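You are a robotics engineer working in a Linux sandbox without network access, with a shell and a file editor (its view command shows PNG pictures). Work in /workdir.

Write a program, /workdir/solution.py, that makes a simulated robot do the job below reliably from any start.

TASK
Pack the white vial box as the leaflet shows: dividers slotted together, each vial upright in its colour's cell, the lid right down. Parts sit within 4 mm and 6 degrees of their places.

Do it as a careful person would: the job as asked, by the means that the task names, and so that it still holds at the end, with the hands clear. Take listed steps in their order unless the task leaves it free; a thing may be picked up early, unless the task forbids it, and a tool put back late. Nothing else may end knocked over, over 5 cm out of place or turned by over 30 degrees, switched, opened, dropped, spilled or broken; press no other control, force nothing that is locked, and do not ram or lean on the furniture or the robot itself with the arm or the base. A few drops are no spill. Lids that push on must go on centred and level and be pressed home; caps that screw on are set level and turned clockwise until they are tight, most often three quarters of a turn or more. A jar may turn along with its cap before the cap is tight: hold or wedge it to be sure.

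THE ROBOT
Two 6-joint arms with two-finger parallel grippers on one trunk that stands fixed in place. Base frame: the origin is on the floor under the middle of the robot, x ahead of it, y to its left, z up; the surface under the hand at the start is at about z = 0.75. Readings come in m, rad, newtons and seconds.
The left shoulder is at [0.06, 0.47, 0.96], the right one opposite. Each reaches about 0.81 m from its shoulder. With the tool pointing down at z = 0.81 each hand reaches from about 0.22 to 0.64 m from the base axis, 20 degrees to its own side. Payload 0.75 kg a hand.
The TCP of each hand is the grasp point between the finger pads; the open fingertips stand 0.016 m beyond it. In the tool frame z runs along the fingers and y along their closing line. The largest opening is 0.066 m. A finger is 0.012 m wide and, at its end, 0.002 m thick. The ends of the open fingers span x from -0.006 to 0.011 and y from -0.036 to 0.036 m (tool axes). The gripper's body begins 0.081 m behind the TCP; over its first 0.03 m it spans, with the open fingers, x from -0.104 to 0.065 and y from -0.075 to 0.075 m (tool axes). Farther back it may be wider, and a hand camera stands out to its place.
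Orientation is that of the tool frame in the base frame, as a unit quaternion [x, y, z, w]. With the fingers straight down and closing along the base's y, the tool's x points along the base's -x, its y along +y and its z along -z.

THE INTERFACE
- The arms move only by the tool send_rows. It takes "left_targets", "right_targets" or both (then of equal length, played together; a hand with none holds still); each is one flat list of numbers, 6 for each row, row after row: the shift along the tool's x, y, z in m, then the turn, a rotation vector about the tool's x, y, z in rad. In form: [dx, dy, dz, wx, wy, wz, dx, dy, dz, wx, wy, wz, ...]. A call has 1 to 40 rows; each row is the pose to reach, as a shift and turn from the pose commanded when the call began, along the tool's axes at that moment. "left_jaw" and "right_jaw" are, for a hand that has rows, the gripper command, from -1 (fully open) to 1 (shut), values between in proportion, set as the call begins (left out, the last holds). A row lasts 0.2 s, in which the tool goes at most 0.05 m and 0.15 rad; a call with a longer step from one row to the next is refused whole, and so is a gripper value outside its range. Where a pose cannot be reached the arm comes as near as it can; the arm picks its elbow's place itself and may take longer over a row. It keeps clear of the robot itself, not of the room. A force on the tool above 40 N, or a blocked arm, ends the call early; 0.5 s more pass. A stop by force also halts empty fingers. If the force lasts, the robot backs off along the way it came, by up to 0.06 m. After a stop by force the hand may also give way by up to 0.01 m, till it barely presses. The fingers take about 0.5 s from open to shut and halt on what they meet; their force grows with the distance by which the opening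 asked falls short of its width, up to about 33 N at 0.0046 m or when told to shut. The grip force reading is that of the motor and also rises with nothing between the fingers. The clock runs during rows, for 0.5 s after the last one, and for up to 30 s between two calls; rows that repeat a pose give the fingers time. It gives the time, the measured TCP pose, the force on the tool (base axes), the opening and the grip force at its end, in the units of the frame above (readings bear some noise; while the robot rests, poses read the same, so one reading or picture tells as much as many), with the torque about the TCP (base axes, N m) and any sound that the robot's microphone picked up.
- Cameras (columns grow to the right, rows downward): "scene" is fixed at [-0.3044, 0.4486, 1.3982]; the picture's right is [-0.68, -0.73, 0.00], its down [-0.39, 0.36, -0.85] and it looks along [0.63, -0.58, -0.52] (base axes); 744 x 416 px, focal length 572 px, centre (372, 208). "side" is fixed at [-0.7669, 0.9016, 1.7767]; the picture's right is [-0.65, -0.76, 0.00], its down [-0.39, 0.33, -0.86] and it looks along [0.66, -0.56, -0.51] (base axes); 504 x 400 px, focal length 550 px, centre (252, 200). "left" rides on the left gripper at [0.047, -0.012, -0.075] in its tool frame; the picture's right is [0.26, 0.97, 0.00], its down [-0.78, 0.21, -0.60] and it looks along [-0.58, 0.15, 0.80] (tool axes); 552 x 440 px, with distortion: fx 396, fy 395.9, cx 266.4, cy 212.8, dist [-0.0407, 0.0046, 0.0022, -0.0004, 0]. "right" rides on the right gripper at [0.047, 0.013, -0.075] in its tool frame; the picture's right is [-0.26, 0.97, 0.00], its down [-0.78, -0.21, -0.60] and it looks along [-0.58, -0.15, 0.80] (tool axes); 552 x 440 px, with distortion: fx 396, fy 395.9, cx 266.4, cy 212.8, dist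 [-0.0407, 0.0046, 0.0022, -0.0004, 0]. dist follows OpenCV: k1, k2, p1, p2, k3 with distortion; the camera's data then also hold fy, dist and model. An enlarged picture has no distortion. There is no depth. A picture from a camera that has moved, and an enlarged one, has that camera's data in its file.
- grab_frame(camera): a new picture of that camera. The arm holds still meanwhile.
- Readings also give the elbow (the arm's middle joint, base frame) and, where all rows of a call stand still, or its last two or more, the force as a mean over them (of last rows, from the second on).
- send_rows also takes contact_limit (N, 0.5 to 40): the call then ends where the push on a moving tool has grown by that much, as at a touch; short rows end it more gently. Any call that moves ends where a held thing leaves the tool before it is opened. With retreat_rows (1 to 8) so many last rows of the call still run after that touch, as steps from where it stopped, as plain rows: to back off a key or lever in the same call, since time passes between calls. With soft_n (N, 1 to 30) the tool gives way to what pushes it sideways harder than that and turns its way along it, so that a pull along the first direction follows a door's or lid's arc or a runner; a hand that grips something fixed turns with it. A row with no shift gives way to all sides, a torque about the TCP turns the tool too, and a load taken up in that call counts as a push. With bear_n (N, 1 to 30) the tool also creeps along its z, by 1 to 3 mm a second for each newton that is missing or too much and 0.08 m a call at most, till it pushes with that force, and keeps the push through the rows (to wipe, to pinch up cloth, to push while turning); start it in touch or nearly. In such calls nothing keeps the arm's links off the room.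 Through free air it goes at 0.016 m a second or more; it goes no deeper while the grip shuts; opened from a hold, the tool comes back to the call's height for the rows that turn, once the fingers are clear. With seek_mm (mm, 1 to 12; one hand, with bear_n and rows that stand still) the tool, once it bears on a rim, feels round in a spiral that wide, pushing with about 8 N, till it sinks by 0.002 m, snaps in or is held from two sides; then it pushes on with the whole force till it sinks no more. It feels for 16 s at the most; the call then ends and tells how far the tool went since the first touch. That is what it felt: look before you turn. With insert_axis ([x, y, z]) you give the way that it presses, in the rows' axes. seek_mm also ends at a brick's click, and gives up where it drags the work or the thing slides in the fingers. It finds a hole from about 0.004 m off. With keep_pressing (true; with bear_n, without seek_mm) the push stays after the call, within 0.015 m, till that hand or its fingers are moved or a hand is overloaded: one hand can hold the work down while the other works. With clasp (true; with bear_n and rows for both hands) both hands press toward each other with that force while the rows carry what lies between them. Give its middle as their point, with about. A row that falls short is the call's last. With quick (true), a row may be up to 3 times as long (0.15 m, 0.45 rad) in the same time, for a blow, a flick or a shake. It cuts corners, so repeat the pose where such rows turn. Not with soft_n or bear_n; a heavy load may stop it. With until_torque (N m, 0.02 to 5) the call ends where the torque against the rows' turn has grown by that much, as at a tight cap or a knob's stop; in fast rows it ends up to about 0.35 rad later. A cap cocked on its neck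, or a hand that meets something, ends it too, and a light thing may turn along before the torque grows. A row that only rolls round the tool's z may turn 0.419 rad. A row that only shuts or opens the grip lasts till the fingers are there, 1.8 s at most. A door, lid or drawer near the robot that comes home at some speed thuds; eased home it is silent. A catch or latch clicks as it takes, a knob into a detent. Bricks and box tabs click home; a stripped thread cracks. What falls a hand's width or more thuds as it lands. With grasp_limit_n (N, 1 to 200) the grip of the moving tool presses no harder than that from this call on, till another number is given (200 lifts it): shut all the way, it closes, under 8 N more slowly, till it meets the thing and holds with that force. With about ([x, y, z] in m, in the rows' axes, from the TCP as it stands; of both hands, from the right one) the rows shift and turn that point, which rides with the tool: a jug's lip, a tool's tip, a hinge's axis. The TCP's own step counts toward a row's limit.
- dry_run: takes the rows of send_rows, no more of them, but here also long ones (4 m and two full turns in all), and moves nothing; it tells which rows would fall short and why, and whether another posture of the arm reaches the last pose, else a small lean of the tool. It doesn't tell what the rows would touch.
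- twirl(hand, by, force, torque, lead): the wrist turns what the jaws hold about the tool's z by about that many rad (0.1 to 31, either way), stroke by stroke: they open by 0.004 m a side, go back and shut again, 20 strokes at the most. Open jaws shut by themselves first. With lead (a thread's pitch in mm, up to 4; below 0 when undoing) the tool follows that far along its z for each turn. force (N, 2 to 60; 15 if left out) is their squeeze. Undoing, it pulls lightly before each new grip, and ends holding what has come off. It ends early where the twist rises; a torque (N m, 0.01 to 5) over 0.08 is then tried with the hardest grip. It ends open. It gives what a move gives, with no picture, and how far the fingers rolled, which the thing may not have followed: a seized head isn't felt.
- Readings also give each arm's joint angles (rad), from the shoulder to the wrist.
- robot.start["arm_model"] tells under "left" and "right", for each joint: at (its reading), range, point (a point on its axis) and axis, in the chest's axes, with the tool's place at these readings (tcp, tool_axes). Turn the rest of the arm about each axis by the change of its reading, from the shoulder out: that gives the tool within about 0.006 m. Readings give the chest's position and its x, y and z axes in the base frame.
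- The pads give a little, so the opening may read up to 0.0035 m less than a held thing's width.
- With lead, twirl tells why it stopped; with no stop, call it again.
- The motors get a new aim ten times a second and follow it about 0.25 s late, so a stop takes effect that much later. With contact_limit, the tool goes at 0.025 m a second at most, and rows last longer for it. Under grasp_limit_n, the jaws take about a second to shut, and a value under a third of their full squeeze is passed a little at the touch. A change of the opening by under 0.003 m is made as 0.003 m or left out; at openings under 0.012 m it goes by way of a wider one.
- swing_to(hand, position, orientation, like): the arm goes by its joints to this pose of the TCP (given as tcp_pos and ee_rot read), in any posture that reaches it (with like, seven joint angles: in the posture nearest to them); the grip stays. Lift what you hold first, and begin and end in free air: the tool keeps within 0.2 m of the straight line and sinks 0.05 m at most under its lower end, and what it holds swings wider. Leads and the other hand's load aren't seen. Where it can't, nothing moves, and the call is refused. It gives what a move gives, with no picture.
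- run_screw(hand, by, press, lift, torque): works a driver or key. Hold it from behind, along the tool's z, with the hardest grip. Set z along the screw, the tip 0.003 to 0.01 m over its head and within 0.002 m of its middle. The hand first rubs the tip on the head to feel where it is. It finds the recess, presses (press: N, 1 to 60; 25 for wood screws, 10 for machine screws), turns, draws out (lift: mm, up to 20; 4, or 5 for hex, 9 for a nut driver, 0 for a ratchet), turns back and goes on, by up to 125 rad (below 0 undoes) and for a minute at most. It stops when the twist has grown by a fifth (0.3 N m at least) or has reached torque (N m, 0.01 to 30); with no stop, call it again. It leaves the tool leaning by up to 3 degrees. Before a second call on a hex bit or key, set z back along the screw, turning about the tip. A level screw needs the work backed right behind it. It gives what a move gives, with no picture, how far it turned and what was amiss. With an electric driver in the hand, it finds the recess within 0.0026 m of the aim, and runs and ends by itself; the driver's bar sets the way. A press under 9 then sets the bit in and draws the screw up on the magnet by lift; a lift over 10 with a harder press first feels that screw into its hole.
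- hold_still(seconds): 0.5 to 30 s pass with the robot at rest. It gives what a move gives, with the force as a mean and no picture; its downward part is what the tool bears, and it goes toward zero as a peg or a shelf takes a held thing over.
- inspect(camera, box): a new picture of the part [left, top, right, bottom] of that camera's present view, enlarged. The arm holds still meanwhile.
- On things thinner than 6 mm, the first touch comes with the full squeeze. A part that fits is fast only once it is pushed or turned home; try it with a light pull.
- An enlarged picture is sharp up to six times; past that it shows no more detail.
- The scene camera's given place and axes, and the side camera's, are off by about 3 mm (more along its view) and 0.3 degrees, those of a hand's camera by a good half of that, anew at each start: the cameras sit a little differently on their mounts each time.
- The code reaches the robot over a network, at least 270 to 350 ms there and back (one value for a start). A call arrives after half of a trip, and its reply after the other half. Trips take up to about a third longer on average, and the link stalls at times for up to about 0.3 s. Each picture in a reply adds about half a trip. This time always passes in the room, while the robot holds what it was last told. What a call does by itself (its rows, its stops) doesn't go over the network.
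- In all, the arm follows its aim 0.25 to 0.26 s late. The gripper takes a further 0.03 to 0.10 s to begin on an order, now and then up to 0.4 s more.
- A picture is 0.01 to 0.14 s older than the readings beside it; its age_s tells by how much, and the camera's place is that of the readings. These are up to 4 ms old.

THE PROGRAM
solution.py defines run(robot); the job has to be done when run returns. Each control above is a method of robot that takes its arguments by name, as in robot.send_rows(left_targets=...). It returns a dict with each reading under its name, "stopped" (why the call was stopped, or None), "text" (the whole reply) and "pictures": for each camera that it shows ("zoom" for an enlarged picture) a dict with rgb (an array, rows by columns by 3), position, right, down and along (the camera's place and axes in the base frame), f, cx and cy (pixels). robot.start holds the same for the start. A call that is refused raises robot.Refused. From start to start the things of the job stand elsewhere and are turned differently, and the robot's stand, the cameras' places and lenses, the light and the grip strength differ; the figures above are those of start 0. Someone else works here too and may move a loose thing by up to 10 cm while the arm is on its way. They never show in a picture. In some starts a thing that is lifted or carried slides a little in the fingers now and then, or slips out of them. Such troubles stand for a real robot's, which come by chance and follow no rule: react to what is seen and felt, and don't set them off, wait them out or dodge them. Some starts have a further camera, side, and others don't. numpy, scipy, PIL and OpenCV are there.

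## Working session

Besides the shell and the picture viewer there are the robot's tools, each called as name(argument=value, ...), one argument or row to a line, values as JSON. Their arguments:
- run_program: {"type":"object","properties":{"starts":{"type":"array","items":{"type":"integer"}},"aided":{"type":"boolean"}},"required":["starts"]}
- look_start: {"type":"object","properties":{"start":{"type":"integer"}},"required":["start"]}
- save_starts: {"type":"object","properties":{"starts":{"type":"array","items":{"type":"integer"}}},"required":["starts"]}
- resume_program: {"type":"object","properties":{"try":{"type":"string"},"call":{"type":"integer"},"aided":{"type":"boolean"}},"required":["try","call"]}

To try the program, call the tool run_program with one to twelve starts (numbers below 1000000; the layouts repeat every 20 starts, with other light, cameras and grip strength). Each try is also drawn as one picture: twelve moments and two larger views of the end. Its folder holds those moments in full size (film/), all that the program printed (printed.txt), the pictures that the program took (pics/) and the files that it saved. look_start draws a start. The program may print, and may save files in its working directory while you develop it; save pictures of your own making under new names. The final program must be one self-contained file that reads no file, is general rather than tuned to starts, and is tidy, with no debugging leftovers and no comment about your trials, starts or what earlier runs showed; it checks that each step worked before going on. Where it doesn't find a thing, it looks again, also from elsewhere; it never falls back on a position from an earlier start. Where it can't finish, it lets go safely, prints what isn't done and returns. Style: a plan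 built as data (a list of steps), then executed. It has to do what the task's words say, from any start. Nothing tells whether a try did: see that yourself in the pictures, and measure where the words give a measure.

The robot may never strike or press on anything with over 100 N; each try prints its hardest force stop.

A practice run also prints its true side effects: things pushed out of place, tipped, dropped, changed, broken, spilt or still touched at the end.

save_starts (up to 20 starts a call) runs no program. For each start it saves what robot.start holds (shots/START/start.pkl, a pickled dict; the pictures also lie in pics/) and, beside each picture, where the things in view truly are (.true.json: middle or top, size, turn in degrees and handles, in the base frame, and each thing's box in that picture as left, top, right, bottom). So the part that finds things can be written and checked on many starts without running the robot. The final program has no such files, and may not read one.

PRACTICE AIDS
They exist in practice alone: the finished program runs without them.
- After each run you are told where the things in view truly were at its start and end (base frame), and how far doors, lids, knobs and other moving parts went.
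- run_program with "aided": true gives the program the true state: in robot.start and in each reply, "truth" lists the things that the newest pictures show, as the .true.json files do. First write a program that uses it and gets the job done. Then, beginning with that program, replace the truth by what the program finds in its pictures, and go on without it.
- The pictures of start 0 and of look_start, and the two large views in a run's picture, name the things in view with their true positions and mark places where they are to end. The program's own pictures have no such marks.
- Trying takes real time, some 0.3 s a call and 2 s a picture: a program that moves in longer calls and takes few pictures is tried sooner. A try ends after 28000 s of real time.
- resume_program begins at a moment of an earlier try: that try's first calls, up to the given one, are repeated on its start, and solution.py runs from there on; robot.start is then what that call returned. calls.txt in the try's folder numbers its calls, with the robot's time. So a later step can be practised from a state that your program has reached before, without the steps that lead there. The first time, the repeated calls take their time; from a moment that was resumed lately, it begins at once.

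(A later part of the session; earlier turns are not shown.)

```bash
cd /workdir && cat src/10_geometry.py src/20_shapes.py src/40_arm.py
```

```text
import dataclasses
import functools
import itertools

import cv2
import numpy as np
from scipy.linalg import block_diag
from scipy.ndimage import gaussian_filter1d
from scipy.optimize import least_squares
from scipy.spatial import ConvexHull
from scipy.spatial.transform import Rotation

MM = 0.001
DEG = np.pi / 180
UP = np.array([0.0, 0.0, 1.0])
TABLE = 0.75
OVERHEAD = TABLE + 0.1     # what is this high passes over all the things of the job
CRUISE = TABLE + 0.2       # height of a hand that looks about or waits


# ---------------------------------------------------------------- poses (4 x 4 matrices)

def pose(position=(0, 0, 0), axes=np.eye(3)):
    matrix = np.eye(4)
    matrix[:3, :3], matrix[:3, 3] = axes, position
    return matrix


def shift(x=0.0, y=0.0, z=0.0):
    return pose((x, y, z))


def turn(x=0.0, y=0.0, z=0.0):
    return pose(axes=Rotation.from_rotvec((x, y, z)).as_matrix())


def inv(matrix):
    return pose(-matrix[:3, :3].T @ matrix[:3, 3], matrix[:3, :3].T)


def from_step(step):
    return shift(*step[:3]) @ turn(*step[3:])


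def to_step(matrix):
    return np.r_[matrix[:3, 3], Rotation.from_matrix(matrix[:3, :3]).as_rotvec()]


def apply(matrix, points):
    return np.asarray(points) @ matrix[:3, :3].T + matrix[:3, 3]


def unit(vectors):
    vectors = np.asarray(vectors, float)
    return vectors / np.maximum(np.linalg.norm(vectors, axis=-1, keepdims=True), 1e-12)


def square_up(axes):
    left, _, right = np.linalg.svd(axes)
    return left @ right


def heading(matrix):
    return np.arctan2(matrix[1, 0], matrix[0, 0])


def lean(matrix):
    return np.arccos(np.clip(matrix[2, 2], -1, 1))


def levelled(matrix, height=TABLE):
    return shift(*matrix[:2, 3], height) @ turn(z=heading(matrix))


def wrap(angle, period=2 * np.pi):
    return (angle + period / 2) % period - period / 2


def spread(xy=0.0, z=0.0, tilt=0.0, yaw=0.0):
    """Doubt about a pose along and about its own axes, given in mm and degrees."""
    return np.diag(np.r_[np.broadcast_to(xy, 2) * MM, z * MM, np.broadcast_to(tilt, 2) * DEG, yaw * DEG])


def pivoted(doubt, point):
    """The same doubt with its turns about a point, not about the origin."""
    return np.vstack([doubt[:3] + np.cross(point, doubt[3:].T).T, doubt[3:]])


DOWN = pose(axes=np.diag([-1.0, 1.0, -1.0]))


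# ---------------------------------------------------------------- shapes of the things

class Shape:
    """Straight edges to look for, and convex solids that hide what lies behind them. Built in mm."""

    def __init__(self):
        self.edges, self.solids, self.vertices = [], [], np.zeros((0, 3))

    def line(self, start, end, bright=(0, 0, 0), facing=(0, 0, 0)):
        """An edge; bright points to its lighter side, and it counts only as seen from facing."""
        start, end = np.array(start, float) * MM, np.array(end, float) * MM
        count = max(1, round(np.linalg.norm(end - start) / (4 * MM)))
        for k in range(count):
            self.edges.append((start + (end - start) * (k + 0.5) / count, (end - start) * 0.42 / count, bright, facing))

    def frame(self, half_x, half_y, z, outward=0, upward=0, facing=(0, 0, 0)):
        """A level rectangle of edges."""
        for nx, ny in ((1, 0), (-1, 0), (0, 1), (0, -1)):
            middle, along = np.array([nx * half_x, ny * half_y, z]), np.array([ny * half_x, nx * half_y, 0])
            self.line(middle - along, middle + along, (nx * outward, ny * outward, upward), facing)

    def solid(self, corners):
        hull = ConvexHull(np.array(corners, float) * MM)
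        self.solids.append(np.unique(hull.equations.round(7), axis=0))
        self.vertices = np.concatenate([self.vertices, hull.points])
        self.span = np.array([self.vertices.min(0), self.vertices.max(0)])
        self.corners = np.array(list(itertools.product(*self.span.T)))

    def block(self, xs, ys, zs):
        self.solid(list(itertools.product(xs, ys, zs)))

    def table(self):
        return [np.array(column, float) for column in zip(*self.edges)]

    def outline(self, eye=UP):
        """Points on the edges, half the stretch that each stands for, and its lighter side."""
        points, along, bright, facing = self.table
        keep = ((eye - points) * facing).sum(1) >= 0
        return points[keep], along[keep], bright[keep]

    def distance(self, points):
        """About how far the nearest of the points is from the solids; below zero where one is inside."""
        return min((points @ planes[:, :3].T + planes[:, 3]).max(1).min(initial=1) for planes in self.solids)


class Box(Shape):
    """The open box. Its origin is under the middle of its floor, and its label looks along -y."""

    NAME = "box"
    INNER, NECK, OUTER = (53, 26), (55.1, 28.1), (58, 30.9)
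    FLOOR, SHOULDER, TOP, HALF = 3.1, 34, 56, OUTER
    FRAMES = ((54, 27, TOP), (*OUTER, 0))

    def __init__(self):
        super().__init__()
        (ix, iy), (nx, ny), (ox, oy), top, bevel = self.INNER, self.NECK, self.OUTER, self.TOP, self.TOP - 2.05
        self.frame(ix, iy, top, outward=1)
        self.frame(ix + 0.9, iy + 0.9, top)
        self.frame(nx, ny, bevel)
        self.frame(nx, ny, self.SHOULDER, outward=1)
        self.frame(ox, oy, self.SHOULDER)
        self.frame(ox, oy, 0)
        self.frame(ix, iy, self.SHOULDER, upward=-1)
        self.frame(ix, iy, self.FLOOR)
        for a, b in itertools.product((1, -1), repeat=2):
            self.line((a * nx, b * ny, self.SHOULDER), (a * nx, b * ny, bevel))
            self.line((a * ox, b * oy, 0), (a * ox, b * oy, self.SHOULDER))
        for a, z in ((1, 27), (-1, 6.8)):
            wall = ((0, 0), (0, top), (0.9, top), (2.1, bevel), (2.1, 0))
            self.solid([(a * (ix + out), y, height) for y in (-ny, ny) for out, height in wall])
            self.solid([(x, a * (iy + out), height) for x in (-nx, nx) for out, height in wall])
            self.block((a * ix, a * ox), (-oy, oy), (0, self.SHOULDER))
            self.block((-ox, ox), (a * iy, a * oy), (0, self.SHOULDER))
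            self.line((a * 40.1, -31, 6.8), (a * 40.1, -31, 27), (a, 0, 0), (0, -1, 0))
            self.line((-40.1, -31, z), (40.1, -31, z), (0, 0, a), (0, -1, 0))


class Divider(Shape):
    """A card that stands on its origin, along x. The long one has slots up, a short one its slot down."""

    NAME = "divider"
    HEIGHT, HALF_THICK, SLOT = 50, 1.05, 1.4

    def __init__(self, half, slots_up):
        super().__init__()
        self.half = half * MM
        top, thick, slot = self.HEIGHT, self.HALF_THICK, self.SLOT
        rim = [(half, 0), (half, top - 1.5), (half - 1.5, top)]
        for x in slots_up:
            rim += [(x + slot + 2.4, top), (x + slot, top - 3), (x + slot, 24.6),
                    (x - slot, 24.6), (x - slot, top - 3), (x - slot - 2.4, top)]
        rim += [(1.5 - half, top), (-half, top - 1.5), (-half, 0)]
        if not slots_up:
            rim += [(-slot, 0), (-slot, 25.3), (slot, 25.3), (slot, 0)]
        for ((xa, za), (xb, zb)), side in itertools.product(zip(rim, rim[1:] + rim[:1]), (1, -1)):
            upper = min(za, zb) >= top - 3
            self.line((xa, side * thick, za), (xb, side * thick, zb), (0, -side * upper, upper * 0.2))
        for (x, z), end, y in itertools.product((rim[0], *rim[:3]), (1, -1), (-0.6, 0, 0.6)):
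            self.line((end * x, y - 0.4, z), (end * x, y + 0.4, z), facing=(end, 0, 0.2 * bool(z)))
        cuts, faces = [half + slot, *(slots_up or [0]), -half - slot], (-thick, thick)
        if slots_up:
            self.block((-half, half), faces, (0, 24.6))
        else:
            self.block((1.5 - half, half - 1.5), faces, (25.3, top))
        for right, left in zip(cuts, cuts[1:]):
            self.block((left + slot, right - slot), faces, (0, top - 3))
            self.block((left + slot + 2.4, right - slot - 2.4), faces, (0, top))


class Holder(Shape):
    """The plate with a pair of rails for each divider: x, y and half the rails' length."""

    NAME = "divider holder"
    SEATS = ((-20, -10, 30), (-66, -75, 15.9), (0, -75, 15.9), (66, -75, 15.9))
    HALF, TOP = (100, 110), 5
    FRAMES = ((*HALF, TOP),)

    def __init__(self):
        super().__init__()
        self.block(*((-half, half) for half in self.HALF), (0, self.TOP - 0.6))
        self.frame(*self.HALF, self.TOP - 0.5, outward=1)
        for (x, y, half), side in itertools.product(self.SEATS, (1, -1)):
            near, far, top = y + side * 1.5, y + side * 6.4, self.TOP + 13.3
            self.block((x - half, x + half), (near, far), (self.TOP, top))
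            for across, z in ((near, top), (far, top), (far, self.TOP)):
                self.line((x - half, across, z), (x + half, across, z))


class Stand(Shape):
    """The block with holes that the vials stand in."""

    NAME = "vial stand"
    HALF, TOP, FLOOR = (100, 60), 22, 4
    FRAMES = ((*HALF, TOP),)
    HOLES = np.array(list(itertools.product((-75, -25, 25, 75), (-32, 32)))) * MM

    def __init__(self):
        super().__init__()
        x, y = self.HALF
        self.block((-x, x), (-y, y), (0, self.TOP))
        self.frame(x, y, self.TOP)
        self.frame(x, y, 0)


class Lid(Shape):
    """The lid, with its origin in the middle of its open side."""

    NAME = "lid"
    HALF, TOP = (58, 30.9), 51.1
    FRAMES = ((*HALF, TOP + 4), (*HALF, 4))

    def __init__(self):
        super().__init__()
        (x, y), top = self.HALF, self.TOP
        self.block((-x, x), (-y, y), (0, top))
        self.frame(x, y, top)
        self.frame(x, y, 0)
        self.frame(44.38, 20.38, top + 0.1, outward=1, facing=UP)
        self.frame(43.62, 19.62, top + 0.1, outward=-1, facing=UP)
        for a, b in itertools.product((1, -1), repeat=2):
            self.line((a * x, b * y, 0), (a * x, b * y, top))


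class Vial(Shape):
    """A vial with its foot at a given pose. Its edges are rings, and its flanks as the eye sees them."""

    NAME = "vial"
    RADIUS, CAP, HEIGHT = 11.2, 10.25, 78
    RINGS = ((4, 78.05, -1), (9.5, 78, 0), (CAP, 77.1, 0), (CAP, 69.5, 0), (RADIUS, 55.8, 0), (RADIUS, 19.5, 0),
             (11, 1.5, 0))
    FLANKS = ((11, (5, 9, 13, 17)), (RADIUS, range(22, 55, 4)), (CAP, (72, 75)))

    def __init__(self, foot):
        super().__init__()
        self.foot = foot
        angles = np.linspace(0, 2 * np.pi, 20, endpoint=False)
        around = np.c_[np.cos(angles), np.sin(angles), 0 * angles]
        for profile in (((11, 1), (11, 60), (8, 66)), ((self.CAP, 69.5), (self.CAP, 77.1), (9.5, 78))):
            self.solid(apply(foot, np.concatenate([around * radius + UP * z for radius, z in profile]) * MM) / MM)
        for (radius, z, bright), out in itertools.product(self.RINGS, around):
            self.edges.append(((out * radius + UP * z) * MM, np.cross(UP, out) * radius * 0.09 * MM, out * bright))

    def outline(self, eye=UP):
        eye, flanks = apply(inv(self.foot), eye), []
        for (radius, heights), side in itertools.product(self.FLANKS, (1, -1)):
            angle = np.arctan2(eye[1], eye[0]) + side * np.arccos(radius / max(radius, np.hypot(*eye[:2]) / MM))
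            flanks += [(np.array([radius * np.cos(angle), radius * np.sin(angle), z]) * MM, UP * 1.5 * MM, 0 * UP)
                       for z in heights]
        points, along, bright = (np.concatenate(parts) for parts in zip(self.table, zip(*flanks)))
        return apply(self.foot, points), along @ self.foot[:3, :3].T, bright @ self.foot[:3, :3].T


class Hand(Shape):
    """The fingers at an opening and the gripper's body, in the tool frame."""

    TIP, PAD = 15.6, 3.4

    def __init__(self, gap):
        super().__init__()
        self.fingers = []
        for side in (1, -1):
            tip, middle, root = (self.section(gap / MM, side, z) for z in (self.TIP, -20, -60))
            self.solid(tip + root)
            self.fingers.append(np.array(tip + root) * MM)
            for _ in range(3):
                self.line(tip[0], tip[1], (0, -side, 0))
            self.line(tip[0], middle[0], (-1, 0, 0))
            self.line(tip[2], middle[2], (0, side, 1))
            self.block((-30, 30), (side * (gap / MM / 2 + 3), side * (gap / MM / 2 + 42)), (-81, -43))
        self.block((-104, 30), (-75, 75), (-150, -81))
        self.block((30, 70), (-75, 75), (-150, -87))

    @classmethod
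    def section(cls, gap, side, z):
        """The corners of a finger's cross-section."""
        up = (cls.TIP - z) / 35
        back, front = -1.45 - 12.3 * up, 8.25 + 7 * up
        inner, outer = side * (gap / 2 + 3.3 * up), side * (gap / 2 + 2.3 + 15.4 * up)
        return [(back, inner, z), (front, inner, z), (front, outer, z), (back, outer, z)]


BOX, HOLDER, STAND, LID = Box(), Holder(), Stand(), Lid()
LONG, SHORT = Divider(52.5, (27, 0, -27)), Divider(25.5, ())
VIAL, LYING = Vial(np.eye(4)), Vial(shift(-Vial.HEIGHT / 2 * MM, 0, Vial.RADIUS * MM) @ turn(y=np.pi / 2))
hand_shape = functools.cache(Hand)


# ---------------------------------------------------------------- the arms

class Trouble(Exception):
    """A step did not go as it should."""


def about(axis, angle):
    cross = np.array([[0, -axis[2], axis[1]], [axis[2], 0, -axis[0]], [-axis[1], axis[0], 0]])
    return np.eye(3) + np.sin(angle) * cross + (1 - np.cos(angle)) * cross @ cross


def camera_pose(picture):
    return pose(picture["position"], square_up(np.array([picture[k] for k in ("right", "down", "along")]).T))


class Arm:
    """One arm. Poses are true ones; what is read and what is commanded stay inside this class."""

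    MOTORS = [0, 1, 3, 4, 5, 6]
    SAG = np.array([0, 0.043, 0.033, 0, 0, 0])                     # rad for each m of lever
    FRICTION = np.array([0.005, 0.012, 0.0065, 0.002, 0.002, 0.004])  # rad that a joint trails its aim
    STRAIGHT, OPEN = 0.195, 0.066

    def __init__(self, robot, side):
        self.robot, self.side = robot, side
        model, chest = robot.start["arm_model"][side], np.array(robot.start["chest position"])
        self.rest, points, axes, self.limits = (np.array(model[key], float)[self.MOTORS]
                                                for key in ("at", "point", "axis", "range"))
        self.points, self.axes = points + chest, unit(axes)
        self.tool = pose(model["tcp"] + chest, square_up(np.array(model["tool_axes"]).T))
        self.shoulder = self.points[1]
        self.offset, self.joints, self.way, self.synced = np.zeros(6), self.rest, np.zeros(6), False
        self.hand = Body(None, np.eye(4))
        self.take(robot.start)
        self.aim = self.read.copy()
        self.picture = robot.start["pictures"][side]
        self.size = np.array(self.picture["rgb"].shape[1::-1])
        self.mount = self.plain_mount = self.find_mount(inv(self.read) @ camera_pose(self.picture))

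    # kinematics

    def forward(self, joints):
        """The tool's pose at these joint angles, and how it moves with each of them."""
        axes, origin, lines, pivots = np.eye(3), np.zeros(3), [], []
        for axis, point, angle in zip(self.axes, self.points, joints - self.rest):
            lines.append(axes @ axis)
            pivots.append(axes @ point + origin)
            axes = axes @ about(axis, angle)
            origin = pivots[-1] - axes @ point
        tool = pose(origin, axes) @ self.tool
        return tool, np.c_[np.cross(lines, tool[:3, 3] - pivots), lines].T

    def refine(self, goal, joints):
        for _ in range(25):
            tool, jacobian = self.forward(joints)
            miss = np.r_[goal[:3, 3] - tool[:3, 3], tool[:3, :3] @ to_step(inv(tool) @ goal)[3:]]
            if np.abs(miss).max() < 1e-6:
                return joints
            step = np.linalg.solve(jacobian.T @ jacobian + 1e-8 * np.eye(6), jacobian.T @ miss)
            joints = joints + step * min(1, 0.4 / np.abs(step).max())
        return None

    def solve(self, goal, bend=0.3):
        """Joint angles for a pose, with the elbow up and bent by that much at least, or None."""
        wrist, home = goal[:3, 3] - 0.2 * goal[:3, 2] - self.shoulder, self.points[4] - self.shoulder
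        if np.linalg.norm(wrist) > 0.606:
            return None
        seed = np.array([self.rest[0], 0.3, 1.4, 0, 1.4, 0])
        seed[0] += self.axes[0, 2] * wrap(np.arctan2(wrist[1], wrist[0]) - np.arctan2(home[1], home[0]))
        seed[5] = heading(inv(self.forward(seed)[0]) @ goal)
        joints = self.refine(goal, seed)
        if joints is None:
            return None
        joints[5] = wrap(joints[5])
        inside = (joints > self.limits[:, 0] + 0.15).all() and (joints < self.limits[:, 1] - 0.15).all()
        return joints if inside and joints[2] > self.STRAIGHT + bend and joints[4] > 0.3 else None

    def command(self, joints, way):
        """The pose to ask for so that the joints, coming that way, get to these angles."""
        sag = -self.SAG * self.forward(joints)[1][2]
        return self.forward(joints - self.offset - sag + self.FRICTION * way)[0]

    # readings

    def take(self, reply):
        side = self.side
        self.gap = reply[side + "_finger_gap"]
        self.hand.shape = hand_shape(round(self.gap, 4))
        self.locate(pose(reply[side + "_tcp_pos"], Rotation.from_quat(reply[side + "_ee_rot"]).as_matrix()),
                    np.array(reply[side + "_joint angles"])[self.MOTORS])

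    def locate(self, read, near):
        joints = self.refine(read, near)
        self.read, self.joints = read, near if joints is None else joints
        self.hand.place = self.forward(self.joints + self.offset)[0]

    @property
    def place(self):
        return self.hand.place

    def find_mount(self, given):
        """The camera's place on the hand, by where the fingers show in its picture."""
        picture = self.picture
        lens = np.array([[picture["f"], 0, picture["cx"] - 0.5], [0, picture["fy"], picture["cy"] - 0.5], [0, 0, 1]])
        square = lens.copy()
        square[1, 1] = square[0, 0]
        rgb = cv2.undistort(np.asarray(picture["rgb"]), lens, np.array(picture["dist"]), None, square)
        view = View({**picture, "rgb": rgb}, Body(None, np.eye(4)), given)
        fingers = Body(self.hand.shape, np.eye(4))
        fit([view], {fingers: spread(2, 2.5, 0.15, 0.15)}, tries=100)
        return inv(fingers.place) @ given

    def vantages(self, target):
        """Postures, well above the bench, from which the camera sees a point aslant between the fingers."""
        postures, eye = [], self.mount[:3, 3]
        slants = ((-25, 20), (-25, 32), (-12, 20), (-12, 40), (0, 30), (0, 44), (12, 44))
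        for yaw, (pitch, angle), distance in itertools.product(range(0, 360, 30), slants, (0.26, 0.32, 0.38)):
            sight = eye + distance * unit((-np.tan(angle * DEG), -eye[1] / 0.09, 1))
            goal = shift(*target) @ turn(z=yaw * DEG) @ turn(y=pitch * DEG) @ DOWN @ shift(*-sight)
            if goal[2, 3] > CRUISE and 0.24 < goal[0, 3] < target[0] + 0.04:
                postures.append(self.solve(goal))
        return [joints for joints in postures if joints is not None]

    def pixels(self, points, place):
        """Where points show in the camera's whole picture, with the hand at a place."""
        local = apply(inv(place @ self.mount), points)
        return self.picture["f"] * local[:, :2] / np.maximum(local[:, 2:], 0.02) + (self.picture["cx"], self.picture["cy"])

    def look(self, points=None, margin=12):
        """A picture from the hand's camera once the arm has come to rest, enlarged to the given points."""
        box = np.r_[0, 0, self.size]
        if points is not None and len(points):
            pixels = np.clip(self.pixels(points, self.place), 0, box[2:])
            middle = (pixels.min(0) + pixels.max(0)) / 2
            half = box[2:] / 2 * np.clip(((np.ptp(pixels, axis=0) + 2 * margin) / box[2:]).max(), 1 / 5, 1)
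            middle = np.clip(middle, half, box[2:] - half)
            box = np.r_[middle - half, middle + half]
        self.take(self.robot.hold_still(seconds=0.7))
        picture = self.robot.inspect(camera=self.side, box=[round(float(x)) for x in box])["pictures"]["zoom"]
        view = View(picture, Body(self.hand.shape, self.place), self.mount)
        view.arm, view.joints = self, self.joints
        return view

    def rebase(self, view):
        """Brings the camera's place in an earlier view up to date with the calibration."""
        view.hand.place, view.mount = self.forward(view.joints + self.offset)[0], self.mount
        return view

    # moves

    def send(self, aims, gap=None, **options):
        """Plays commanded poses, one for each row."""
        if gap is not None:
            options[self.side + "_jaw"] = float(np.clip(1 - 2 * gap / self.OPEN, -1, 1))
        for first in range(0, len(aims), 22):
            rows = [to_step(inv(self.aim) @ aim) for aim in aims[first:first + 22]]
            reply = self.robot.send_rows(**{self.side + "_targets": np.ravel(rows).tolist()}, **options)
            self.aim = aims[first:first + 22][-1]
            self.heed(reply)

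    def heed(self, reply):
        """Takes the readings. After a stop the commanded pose is only roughly known."""
        self.take(reply)
        if reply["stopped"]:
            self.aim, self.synced = self.command(self.joints + self.offset, 0), False
            raise Trouble(f"the {self.side} arm was stopped: {reply['stopped']}")

    def swing(self, joints):
        """Goes by the joints through free air, which also makes the commanded pose known again."""
        aim = self.command(joints, 0)
        try:
            reply = self.robot.swing_to(hand=self.side, position=aim[:3, 3].tolist(),
                                        orientation=Rotation.from_matrix(aim[:3, :3]).as_quat().tolist(),
                                        like=np.insert(joints - self.offset, 2, 0).tolist())
        except self.robot.Refused as refusal:
            raise Trouble(f"the {self.side} arm cannot swing there: {refusal}") from None
        self.aim, self.way, self.synced = aim, np.zeros(6), True
        self.heed(reply)

    def effort(self, *goals):
        """How awkward it is to work at these poses; infinite where one is out of reach."""
        postures = [self.solve(goal, 0.45) for goal in goals]
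        if any(joints is None for joints in postures):
            return np.inf
        ahead = max(apply(goal, hand_shape(self.OPEN).vertices)[:, 0].max() for goal in goals)
        bend, roll = min(joints[2] for joints in postures) - self.STRAIGHT, postures[0][5]
        return (0.15 * abs(roll - self.joints[5]) + 2 * max(abs(roll) - 2.4, 0)
                + 6 * max(0.8 - bend, 0) + 25 * max(ahead - 0.55, 0))

    def move(self, *goals, pace=0.035, gap=None):
        """Straight lines through the goals, with each joint's aim led by what its friction takes."""
        start, joints, aims = self.place, self.joints + self.offset, []
        stuck = joints
        for goal in goals:
            end = self.solve(goal, 0.1)
            if end is None:
                raise Trouble(f"the {self.side} arm does not reach {goal[:3, 3].round(3)}")
            turning = max(np.abs(end - joints).max(), np.linalg.norm(to_step(inv(start) @ goal)[3:]))
            count = int(np.ceil(max(np.linalg.norm((goal - start)[:3, 3]) / pace, turning / min(0.12, 4 * pace), 1)))
            for part in np.arange(1, count + 1) / count:
                between = joints + (end - joints) * part
                exact = self.refine(pose(start[:3, 3] + (goal - start)[:3, 3] * part,
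                                         self.forward(between)[0][:3, :3]), between)
                between = between if exact is None else exact
                moves = np.abs(between - stuck) > 0.001
                self.way, stuck = np.where(moves, np.sign(between - stuck), self.way), np.where(moves, between, stuck)
                aims.append(self.command(between, self.way))
            start, joints = goal, end
        self.send(self.spaced(aims), gap)

    def spaced(self, aims):
        """The same poses, with rows put in where a step is too long."""
        rows = [self.aim]
        for aim in aims:
            last, step = rows[-1], to_step(inv(rows[-1]) @ aim)
            count = int(max(np.linalg.norm(step[:3]) / 0.047, np.linalg.norm(step[3:]) / 0.14)) + 1
            rows += [last @ from_step(step * k / count) for k in range(1, count + 1)]
        return rows[1:]

    def glide(self, goal, point, slack=None):
        """Shifts the aim by what a point of the tool lacks, and tells what it then still lacks.

        The orientation is left alone, which keeps the wrist from wandering. Slack is let out at the end."""
        way = apply(goal, point) - apply(self.place, point)
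        count = int(np.linalg.norm(way) / (4 * MM)) + 1
        aims = [shift(*(way * k / count)) @ self.aim for k in range(1, count + 1)]
        self.send(aims if slack is None else aims + [aims[-1], shift(*slack) @ aims[-1]])
        return apply(goal, point) - apply(self.place, point)

    def settle(self, goal, point, within=0.8 * MM, onward=(0, 0, 0), gap=None):
        """Comes down on a pose with the waist, shoulder and elbow all turning, till a point of the tool is right.

        The waist comes from the side that suits the onward way, and is eased so that it does not creep on."""
        tool, jacobian = self.forward(self.refine(goal, self.joints))
        waist, shoulder, elbow = unit(jacobian[:3, :3].T + np.cross(jacobian[3:, :3].T, -0.2 * tool[:3, 2]))
        waist = waist * np.copysign(1, waist @ onward)
        way = (shoulder + elbow) / -(shoulder + elbow)[2] + 0.4 * waist
        far, near, close = (shift(*(-back * MM * way)) @ goal for back in (26, 14, 7))
        for attempt in range(5):
            self.move(far, near, pace=0.012, gap=gap)
            self.glide(close, point)
            miss = self.glide(goal, point, None if waist @ onward > 0.2 else -2 * MM * waist)
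            askew = np.linalg.norm(to_step(inv(self.place) @ goal)[3:])
            if max(np.linalg.norm(miss[:2]), askew / 20) < within * (1 + 0.3 * attempt):
                return
        raise Trouble(f"the {self.side} hand does not come to rest at its place")

    def grip(self, gap, force=200):
        """Opens or shuts the fingers where the hand stands."""
        self.send([self.aim] * 2, gap, grasp_limit_n=force)
```

```bash
cd /workdir && cat src/30_vision.py src/35_finding.py src/45_calibration.py
```

```text
# ---------------------------------------------------------------- fitting shapes to pictures

class Body:
    """A shape at a pose. With a parent, the pose is given in the parent's frame."""

    def __init__(self, shape, place, parent=None, colour=None):
        self.shape, self.place, self.parent, self.colour = shape, place.copy(), parent, colour
        self.home = parent, self.place
        self.hits, self.samples, self.variance = np.zeros(3), np.zeros(3), np.eye(6)

    def world(self):
        return self.place if self.parent is None else self.parent.world() @ self.place

    def attach(self, parent):
        """From now on it moves with the parent, or with None stands by itself."""
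        self.place, self.parent = self.world() if parent is None else inv(parent.world()) @ self.world(), parent

    def corners(self):
        return apply(self.world(), self.shape.corners)

    def middle(self):
        return self.corners().mean(0)

    def outline(self, eye=UP):
        return apply(self.world(), self.shape.outline(apply(inv(self.world()), eye))[0])

    def __str__(self):
        return " ".join(filter(None, ("the", self.colour, self.shape.NAME)))


class View:
    """A picture without distortion, taken by a camera that is mounted on a hand."""

    def __init__(self, picture, hand, mount):
        self.rgb = np.asarray(picture["rgb"])
        self.f, self.centre = picture["f"], np.array([picture["cx"], picture["cy"]]) - 0.5
        self.size = np.array(self.rgb.shape[1::-1])
        self.hand, self.mount = hand, mount
        level = np.median(self.rgb) * 0.15 + 8
        self.tone = np.log(cv2.GaussianBlur(self.rgb.astype(np.float32), (0, 0), 0.6) + np.float32(level))

    def world(self):
        return self.hand.world() @ self.mount

    def pixels(self, points):
        local = apply(inv(self.world()), points)
        return self.f * local[..., :2] / np.maximum(local[..., 2:], 1e-3) + self.centre

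    def inside(self, pixels, margin=0):
        return ((pixels >= margin) & (pixels <= self.size - 1 - margin)).all(-1)

    def on_plane(self, pixels, height):
        camera = self.world()
        rays = np.concatenate([(np.asarray(pixels) - self.centre) / self.f,
                               np.ones(np.shape(pixels)[:-1] + (1,))], -1) @ camera[:3, :3].T
        return camera[:3, 3] + rays * (height - camera[2, 3]) / np.minimum(rays[..., 2:], -1e-3)

    def flatten(self, image, frame, pitch, count):
        """The picture as it would lie on the frame's xy plane, count by count points about its origin."""
        plane = (inv(self.world()) @ frame)[:3, [0, 1, 3]]
        grid = np.array([[pitch, 0, -pitch * (count - 1) / 2], [0, pitch, -pitch * (count - 1) / 2], [0, 0, 1]])
        lens = np.array([[self.f, 0, self.centre[0]], [0, self.f, self.centre[1]], [0, 0, 1]])
        return cv2.warpPerspective(image, lens @ plane @ grid, (count, count),
                                   flags=cv2.INTER_LINEAR | cv2.WARP_INVERSE_MAP)

    def clear(self):
        """1 where the picture shows the bench, 0 where the fingers are in the way."""
        mask = np.zeros(self.size[::-1], np.uint8)
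        mask[2:-2, 2:-2] = 1
        for corners in self.hand.shape.fingers:
            hull = cv2.convexHull(self.pixels(apply(self.hand.world(), corners)).astype(np.int32))
            cv2.fillConvexPoly(mask, hull, 0)
        return cv2.erode(mask, np.ones((7, 7), np.uint8)).astype(np.float32)

    def colour(self):
        """The picture with its colour cast taken out; the bench's bright parts count as white."""
        rgb = cv2.GaussianBlur(self.rgb.astype(np.float32), (0, 0), 0.8)
        low = rgb.min(2)
        return rgb / np.median(rgb[low >= np.percentile(low, 80)], axis=0)

    def sample(self, image, pixels):
        grid = pixels.reshape(len(pixels), -1, 2).astype(np.float32)
        values = cv2.remap(image, grid[..., 0], grid[..., 1], cv2.INTER_LINEAR, borderMode=cv2.BORDER_REPLICATE)
        return values.reshape(pixels.shape[:-1] + image.shape[2:])


def hidden(points, eye, body, margin):
    """Which of the points the body's solids, grown by the margin, hide from the eye."""
    back = inv(body.world())
    eye, rays = apply(back, eye), (points - eye) @ back[:3, :3].T
    result = np.zeros(len(points), bool)
    for planes in body.shape.solids:
        gap, rate = margin - planes[:, 3] - planes[:, :3] @ eye, rays @ planes[:, :3].T
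        cut = gap / np.where(np.abs(rate) < 1e-12, 1e-12, rate)
        enter = np.where(rate < 0, cut, 0).max(1)
        leave = np.where(rate >= 0, cut, 1).min(1)
        result |= enter < np.minimum(leave, 1)
    return result


def chain(body):
    return [] if body is None else [body] + chain(body.parent)


class Probes:
    """Short scans across the edges that one body should show in one view."""

    REACH = 48

    def __init__(self, view, body, hiding, free, doubt, margin):
        camera, place = view.world(), body.world()
        eye = camera[:3, 3]
        points, along, bright = body.shape.outline(apply(inv(place), eye))
        axis = np.abs(along).argmax(1)
        points, along, bright = apply(place, points), along @ place[:3, :3].T, bright @ place[:3, :3].T
        keep = view.inside(view.pixels(points), 4) & (apply(inv(camera), points)[:, 2] > 0.02)
        for other in hiding:
            if keep.any() and other.shape is not None:
                keep[keep] = ~hidden(points[keep], eye, other, -0.1 * MM if other is body else margin)
        pixels = view.pixels(points)
        stretch = view.pixels(points + along) - pixels
        keep &= np.linalg.norm(stretch, axis=1) > 0.5
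        points, bright, pixels, stretch, self.axis = (a[keep] for a in (points, bright, pixels, stretch, axis))
        self.view, self.body, self.pixels, self.count = view, body, pixels, len(points)
        if not self.count:
            return
        self.normal = unit(stretch) @ np.array([[0, 1], [-1, 0]])
        self.weight = np.clip(np.linalg.norm(stretch, axis=1) / 4, 0.2, 1)
        local = apply(inv(camera), points)
        rate = np.c_[self.normal, -(self.normal * local[:, :2]).sum(1) / local[:, 2]] * view.f / local[:, 2:]
        rate = rate @ camera[:3, :3].T
        self.jacobian = np.zeros((self.count, 6 * len(free)))
        for k, item in enumerate(free):
            if item in chain(body):
                axes, origin = item.world()[:3, :3], item.world()[:3, 3]
                self.jacobian[:, 6 * k:6 * k + 6] = np.c_[rate @ axes, np.cross(points - origin, rate) @ axes]
        self.jacobian = self.jacobian @ doubt
        self.range = np.linalg.norm(self.jacobian, axis=1)
        self.scan(stretch, np.sign((rate * bright).sum(1)))

    def scan(self, stretch, polarity):
        """Marks the steps in tone along each scan, with their strength and exact place."""
        offsets = np.arange(-self.REACH - 2, self.REACH + 3)
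        taps = np.linspace(-1, 1, 7)
        grid = (self.pixels[:, None, None] + offsets[None, :, None, None] * self.normal[:, None, None]
                + taps[None, None, :, None] * stretch[:, None, None])
        tone = self.view.sample(self.view.tone, grid)
        slopes = (tone[:, 2:] - tone[:, :-2]) / 2
        slope = slopes.mean(2)
        size = np.sqrt((slope ** 2).mean(2))
        steady = np.clip(size - 0.5 * slopes.mean(3).std(2), 0, None)
        before, middle, after = size[:, :-2], size[:, 1:-1], size[:, 2:]
        peak = (middle > before) & (middle >= after) & self.view.inside(grid[:, 2:-2, 3], 1)
        agrees = polarity[:, None] * slope[:, 1:-1].mean(2) >= 0
        strength = steady[:, 1:-1] ** 2
        self.strength = peak * np.where(agrees, 1, 0.15) * strength / (strength + 0.018 ** 2)
        self.offset = offsets[2:-2] + np.clip((before - after) / (2 * (before - 2 * middle + after) - 1e-9), -0.5, 0.5)


def search(probes, start, tries):
    """The step, in units of doubt, that lays the scans best on edges, found by climbing from many first guesses."""
    jacobian, strength, offset, weight, reach = (np.concatenate([getattr(p, name) for p in probes])
                                                 for name in ("jacobian", "strength", "offset", "weight", "range"))
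    count, width = strength.shape
    rows = np.arange(count)
    steps = np.random.default_rng(0).normal(size=(tries, len(start))) * np.linspace(0, 1.3, tries)[:, None]
    widest = float(np.clip(np.median(reach) * 0.5, 1.5, 8)) if tries > 1 else 1.5
    outer = (jacobian[:, :, None] * jacobian[:, None, :]).reshape(count, -1)
    for blur in np.geomspace(widest, 0.9, 5):
        mass = gaussian_filter1d(strength, blur, axis=1, mode="constant") * blur * 2.5066
        target = gaussian_filter1d(strength * offset, blur, axis=1, mode="constant") * blur * 2.5066 / (mass + 1e-9)
        for _ in range(4):
            at = np.clip(np.rint(steps @ jacobian.T).astype(int) + width // 2, 0, width - 1)
            pull = weight * np.minimum(mass[rows, at], 1) / (blur ** 2 * 4)
            normal = (pull @ outer).reshape(len(steps), len(start), -1) + np.eye(len(start))
            steps = np.linalg.solve(normal, ((pull * target[rows, at]) @ jacobian - start)[..., None])[..., 0]
    at = np.clip(np.rint(steps @ jacobian.T).astype(int) + width // 2, 0, width - 1)
    hits = np.minimum(mass[rows, at], 1)
    best = np.argmax(hits @ weight - 0.5 * ((steps + start) ** 2).sum(1))
    for probe, own in zip(probes, np.split(hits[best], np.cumsum([probe.count for probe in probes]))):
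        probe.hits = own
    return steps[best], np.linalg.inv(normal[best])


def fit(views, doubts, seen=(), hiding=(), tries=48):
    """Moves each body within its doubt so that its edges, and those of the seen bodies, meet the pictures'.

    A doubt is a matrix whose columns are the likely steps along and about the body's own axes."""
    free, seen = list(doubts), list(dict.fromkeys([*doubts, *seen]))
    doubt = block_diag(*doubts.values())
    doubt = doubt[:, doubt.any(0)]
    probes, gone = [], np.zeros(doubt.shape[1])
    for attempts, margin in ((tries, 1.5 * MM), (max(tries // 3, 1), 1.0 * MM), (1, 0.7 * MM)):
        probes = [Probes(view, body, dict.fromkeys([view.hand, *seen, *hiding]), free, doubt, margin)
                  for view in views for body in seen]
        probes = [probe for probe in probes if probe.count]
        if not probes:
            break
        step, variance = search(probes, gone, attempts)
        gone = gone + step
        for body, own in zip(free, np.split(doubt, len(free))):
            body.place, body.variance = body.place @ from_step(own @ step), own @ variance @ own.T
    for body in seen:
        body.hits, body.samples = np.zeros(3), np.zeros(3)
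    for probe in probes:
        probe.body.hits += np.bincount(probe.axis, probe.weight * probe.hits, 3)
        probe.body.samples += np.bincount(probe.axis, probe.weight, 3)
    return probes


def evidence(*bodies):
    """The share of fitted bodies' edges that were found, marked down where few were in view."""
    return sum(body.hits.sum() for body in bodies) / (sum(body.samples.sum() for body in bodies) + 20)


def weakest(body):
    """The same for its edges along x or along y alone, whichever is less."""
    return (body.hits / (body.samples + 4))[:2].min()


# ---------------------------------------------------------------- first guesses at where things are

HUES = {"red": 0, "yellow": 48, "green": 135, "blue": 220}
LYING_DOUBT = spread(4, 1, (0, 1), 4)


def on_bench(points):
    return (points[..., 0] > 0.17) & (points[..., 0] < 0.62) & (np.abs(points[..., 1]) < 0.6)


def hue_of(colour):
    red, green, blue = np.moveaxis(np.asarray(colour), -1, 0)
    return np.arctan2(np.sqrt(3) * (green - blue), 2 * red - green - blue)


def saturation(colour):
    return (colour.max(-1) - colour.min(-1)) / (colour.max(-1) + 0.12)


def colour_name(colour):
    return min(HUES, key=lambda name: abs(wrap(hue_of(colour) - HUES[name] * DEG)))


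def grid_points(frame, pitch, count):
    line = (np.arange(count) - (count - 1) / 2) * pitch
    return apply(frame, np.stack([*np.meshgrid(line, line), np.zeros((count, count))], -1))


def peaks(score, floor, apart):
    """Rows and columns of the local maxima above a floor."""
    return zip(*np.nonzero((score > floor) & (score >= cv2.dilate(score, np.ones((apart, apart), np.uint8)))))


def sides(view, frame, pitch, size, half):
    """For each point of the frame's plane, how well the sides of a rectangle about it lie on clean edges."""
    tone, clear = (view.flatten(image, frame, pitch, size) for image in (view.tone, view.clear))
    slopes = [cv2.Sobel(tone, -1, 1 - axis, axis, ksize=1) for axis in (0, 1)]
    total, reach = 0, [round(length * MM / pitch) for length in half]
    for axis, stretch in ((0, np.array((0, 1))), (1, np.array((1, 0)))):
        power = cv2.transform(cv2.blur(slopes[axis], 1 + 8 * stretch) ** 2, np.ones((1, 3)) / 3)
        clutter = cv2.transform(cv2.blur(slopes[1 - axis] ** 2, 1 + 8 * stretch), np.ones((1, 3)) / 3)
        strength = np.where(clear > 0.99, power / (power + 6 * clutter + 0.05 ** 2), 0.2).astype(np.float32)
        strength = cv2.dilate(strength, np.ones(1 + 2 * stretch, np.uint8))
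        side = np.sqrt(cv2.blur(strength, 1 + 2 * reach[1 - axis] * stretch).clip(0))
        total = total + np.roll(side, reach[axis], 1 - axis) + np.roll(side, -reach[axis], 1 - axis)
    total[:reach[1]] = total[-reach[1]:] = total[:, :reach[0]] = total[:, -reach[0]:] = 0
    return total


def rectangles(view, shape, count, near=None):
    """Upright poses of the shape at which its level rectangles best meet the picture's edges."""
    pitch, size, yaws = 2 * MM, 280, np.arange(0, 180, 4) * DEG
    middle = view.on_plane(view.size * (0.5, 0.33), TABLE)
    if near is not None:
        size, yaws, middle = max(shape.HALF) + 60, heading(near) + np.arange(-9, 10, 3) * DEG, near[:3, 3]
    found = []
    for yaw in yaws:
        frame = shift(*middle[:2], TABLE) @ turn(z=yaw)
        score = sum(sides(view, frame @ shift(z=z * MM), pitch, size, half) for *half, z in shape.FRAMES)
        for row, column in peaks(score, score.max() * 0.8, 9):
            found.append((score[row, column], frame @ shift(*(np.array([column, row]) - (size - 1) / 2) * pitch)))
    places = [place for _, place in sorted(found, key=lambda item: -item[0]) if on_bench(place[:3, 3])]
    return distinct(places)[:count]


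def distinct(places):
    kept = []
    for place in places[:200]:
        if not any(np.linalg.norm((place - other)[:2, 3]) < 8 * MM
                   and abs(wrap(heading(place) - heading(other), np.pi)) < 9 * DEG for other in kept):
            kept.append(place)
    return kept


def caps(view, height=TABLE + 0.08):
    """The colour and place of each cap that shows: a coloured ring round a white disc."""
    pitch, size = 1 * MM, 700
    frame = shift(*view.on_plane(view.size * (0.5, 0.33), height))
    colour = view.flatten(view.colour * view.clear[..., None], frame, pitch, size)
    vivid = cv2.GaussianBlur(saturation(colour), (0, 0), 1)
    around = np.rint([(7 * np.sin(angle), 7 * np.cos(angle)) for angle in np.arange(10) * np.pi / 5]).astype(int)
    score = np.min([np.roll(vivid, offset, (0, 1)) for offset in around], 0) - vivid
    points = grid_points(frame, pitch, size)
    score = cv2.GaussianBlur(score, (0, 0), 1) * on_bench(points) * (colour.min(2) > 0.45)
    return [(colour_name(colour[tuple((at + around).T % size)].mean(0)), points[at])
            for at in peaks(score, 0.1, 15)]


def lying_vials(view):
    """The colour and pose of each vial that seems to lie on the table: a label and a cap between dark glass."""
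    pitch, size, found = 2 * MM, 350, []
    frame = shift(*view.on_plane(view.size * (0.5, 0.33), TABLE + Vial.RADIUS * MM))
    colour = view.flatten(view.colour * view.clear[..., None], frame, pitch, size)
    points, vivid = grid_points(frame, pitch, size), np.ptp(colour, axis=2) > 0.19
    glass = ~vivid & (colour.max(2) < 0.55) & colour.any(2)
    for name, hue in HUES.items():
        own = vivid & (np.abs(wrap(hue_of(colour) - hue * DEG)) < 24 * DEG)
        parts = ((own, (-15, -8, 0, 7, 13), (-6, 0, 6)), (glass, (-35, -30, -24, 21, 24), (-6, 6)),
                 (own, (35,), (-4, 0, 4)), (~own, (-12, 0, 12), (-18, 18)))
        at = np.argwhere(own & on_bench(points))
        for yaw in np.arange(0, 360, 8) * DEG if len(at) else ():
            shares = []
            for image, xs, ys in parts:
                steps = apply(turn(z=yaw), list(itertools.product(xs, ys, [0])))[:, 1::-1] * MM / pitch
                shares.append(image[tuple((at[:, None] + np.rint(steps).astype(int)).T % size)].mean(0))
            score = shares[0] * np.prod(0.3 + 0.7 * np.array(shares[1:]), axis=0)
            found += [(score[k], name, shift(*points[tuple(at[k])][:2], TABLE) @ turn(z=yaw))
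                      for k in np.flatnonzero(score > 0.45)]
    kept = []
    for _, name, place in sorted(found, key=lambda item: -item[0]):
        if all(np.linalg.norm((place - other)[:3, 3]) > 20 * MM for _, other in kept):
            kept.append((name, place))
    return kept


def colours_at(view, body, points):
    """The colours that the view shows at those of a body's points that the fingers leave free."""
    pixels = view.pixels(apply(body.world(), points))[None]
    return view.sample(view.colour, pixels)[view.sample(view.clear, pixels) * view.inside(pixels) > 0.99]


def label_showing(views, box, side=-1):
    """How much of the orange label the views show on one long side of the box; 1 for a whole one."""
    points = np.array(list(itertools.product(range(-36, 37, 8), (31 * side,), (9, 17, 25)))) * MM
    colours = [colours_at(view, box, points) for view in views
               if apply(inv(box.world()), view.world()[:3, 3])[1] * side > 0.05]
    orange = [(np.abs(hue_of(seen) - 24 * DEG) < 14 * DEG) & (saturation(seen) > 0.4) for seen in colours]
    return sum(part.sum() for part in orange) / len(points)


def print_showing(views, lid):
    """In what share of the views that show it the lid's top is blank at its margin and printed in the middle."""
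    margin = np.array([(x, y, LID.TOP) for x in range(-52, 53, 8) for y in (-25, 25)]) * MM
    middle = np.array([(x, y, LID.TOP) for x in range(-34, 35, 1) for y in range(-12, 13, 2)]) * MM
    votes = []
    for view in views:
        blank, inked = (colours_at(view, lid, points).mean(1) for points in (margin, middle))
        if len(blank) > len(margin) / 2 and len(inked):
            white = np.median(blank)
            votes.append(white > 0.6 and np.percentile(blank, 8) > 0.88 * white
                         and np.percentile(inked, 3) < 0.9 * np.median(inked) and np.median(inked) > 0.9 * white)
    return sum(votes) / max(len(votes), 1)


def matches(shape, view, doubt, count=3, near=None):
    """Bodies of that shape fitted to a view from the likely places; with near, only from those about there."""
    bodies = [Body(shape, guess) for guess in rectangles(view, shape, count, near)]
    for body in bodies:
        fit([view], {body: doubt}, tries=32)
    return bodies


def stands(view):
    """Stands fitted to a view from the poses that put the most caps over holes, each with that count."""
    points = np.array([point for _, point in caps(view)]).reshape(-1, 3)
    guesses = {}
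    for (a, b), hole in itertools.product(itertools.combinations(points, 2), STAND.HOLES):
        if abs(np.linalg.norm(b - a) - 0.05) < 0.006:
            place = shift(*a[:2], TABLE) @ turn(z=np.arctan2(*(b - a)[1::-1])) @ shift(*-hole)
            misses = np.linalg.norm(apply(inv(place), points)[:, None, :2] - STAND.HOLES, axis=2).min(1)
            guesses[tuple(np.rint(place[:2, 3] / 0.01))] = (np.clip(1.5 - misses / 0.01, 0, 1).sum(), place)
    found = [(Body(STAND, place), count) for count, place in sorted(guesses.values(), key=lambda g: -g[0])[:4]]
    for body, _ in found:
        fit([view], {body: spread(4, 10, 3, 3)}, tries=32)
    return found


class Calibration:
    """Works out the arms' joint offsets from views of level things that stay where they are."""

    DOUBT = np.array([15, 8, 8, 45, 20, 25, 4, 4, 4]) / 1000    # rad: six joints, then the camera's turn

    def __init__(self, arms):
        self.arms, self.sightings = list(arms), {}
        self.found = np.zeros((len(self.arms), 9))

    def add(self, view, landmark):
        """Takes up a view in which the landmark may lie some centimetres from where it is expected."""
        guesses = matches(landmark.shape, view, spread(4, 10, 3, 3), 2, landmark.place)
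        if guesses and self.sight(view, landmark, max(guesses, key=evidence).place):
            self.solve()

    def sight(self, view, landmark, guess):
        body = Body(landmark.shape, guess)
        fit([view], {body: spread(2, 3, 1, 1)}, tries=32)
        if body.hits.sum() > 0.5 * body.samples.sum() > 25:
            root = np.linalg.inv(np.linalg.cholesky(body.variance + spread(0.2, 0.2, 0.05, 0.05) ** 2))
            self.sightings[view] = landmark, inv(view.world()) @ body.place, root
        return view in self.sightings

    def polish(self):
        """Fits each view again from where the landmark now should be, and drops those that disagree."""
        for view, (landmark, _, _) in list(self.sightings.items()):
            self.sight(view, landmark, landmark.place)
        while self.sightings and max((misses := self.solve()).values()) > 2.5:
            del self.sightings[max(misses, key=misses.get)]

    def turn_round(self, landmark):
        """Gives a landmark that looks the same from both ends the opposite heading."""
        landmark.place = landmark.place @ turn(z=np.pi)
        for view, (mark, seen, root) in self.sightings.items():
            if mark is landmark:
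                self.sightings[view] = mark, seen @ turn(z=np.pi), root * (-1, -1, 1, -1, -1, 1)

    def count(self, arm, landmark):
        return sum(view.arm is arm and sighting[0] is landmark for view, sighting in self.sightings.items())

    def solve(self):
        """Updates the arms and the landmarks, and tells how badly each view still fits."""
        landmarks = list(dict.fromkeys(sighting[0] for sighting in self.sightings.values()))

        def misses(guess):
            self.found = guess[:self.found.size].reshape(self.found.shape)
            for arm, found in zip(self.arms, self.found * self.DOUBT):
                arm.offset, arm.mount = found[:6], turn(*found[6:]) @ arm.plain_mount
            for landmark, (x, y, yaw) in zip(landmarks, guess[self.found.size:].reshape(-1, 3)):
                landmark.place = shift(x, y, TABLE) @ turn(z=yaw)
            return np.concatenate([self.found.ravel()] + [
                root @ to_step(inv(view.arm.rebase(view).world() @ seen) @ landmark.place)
                for view, (landmark, seen, root) in self.sightings.items()])

        first = np.r_[self.found.ravel(), np.ravel([(*mark.place[:2, 3], heading(mark.place)) for mark in landmarks])]
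        left = misses(least_squares(misses, first, x_scale="jac", max_nfev=15).x)[self.found.size:]
        for arm in self.arms:
            arm.locate(arm.read, arm.joints)
        return dict(zip(self.sightings, np.sqrt((left.reshape(-1, 6) ** 2).mean(1))))
```

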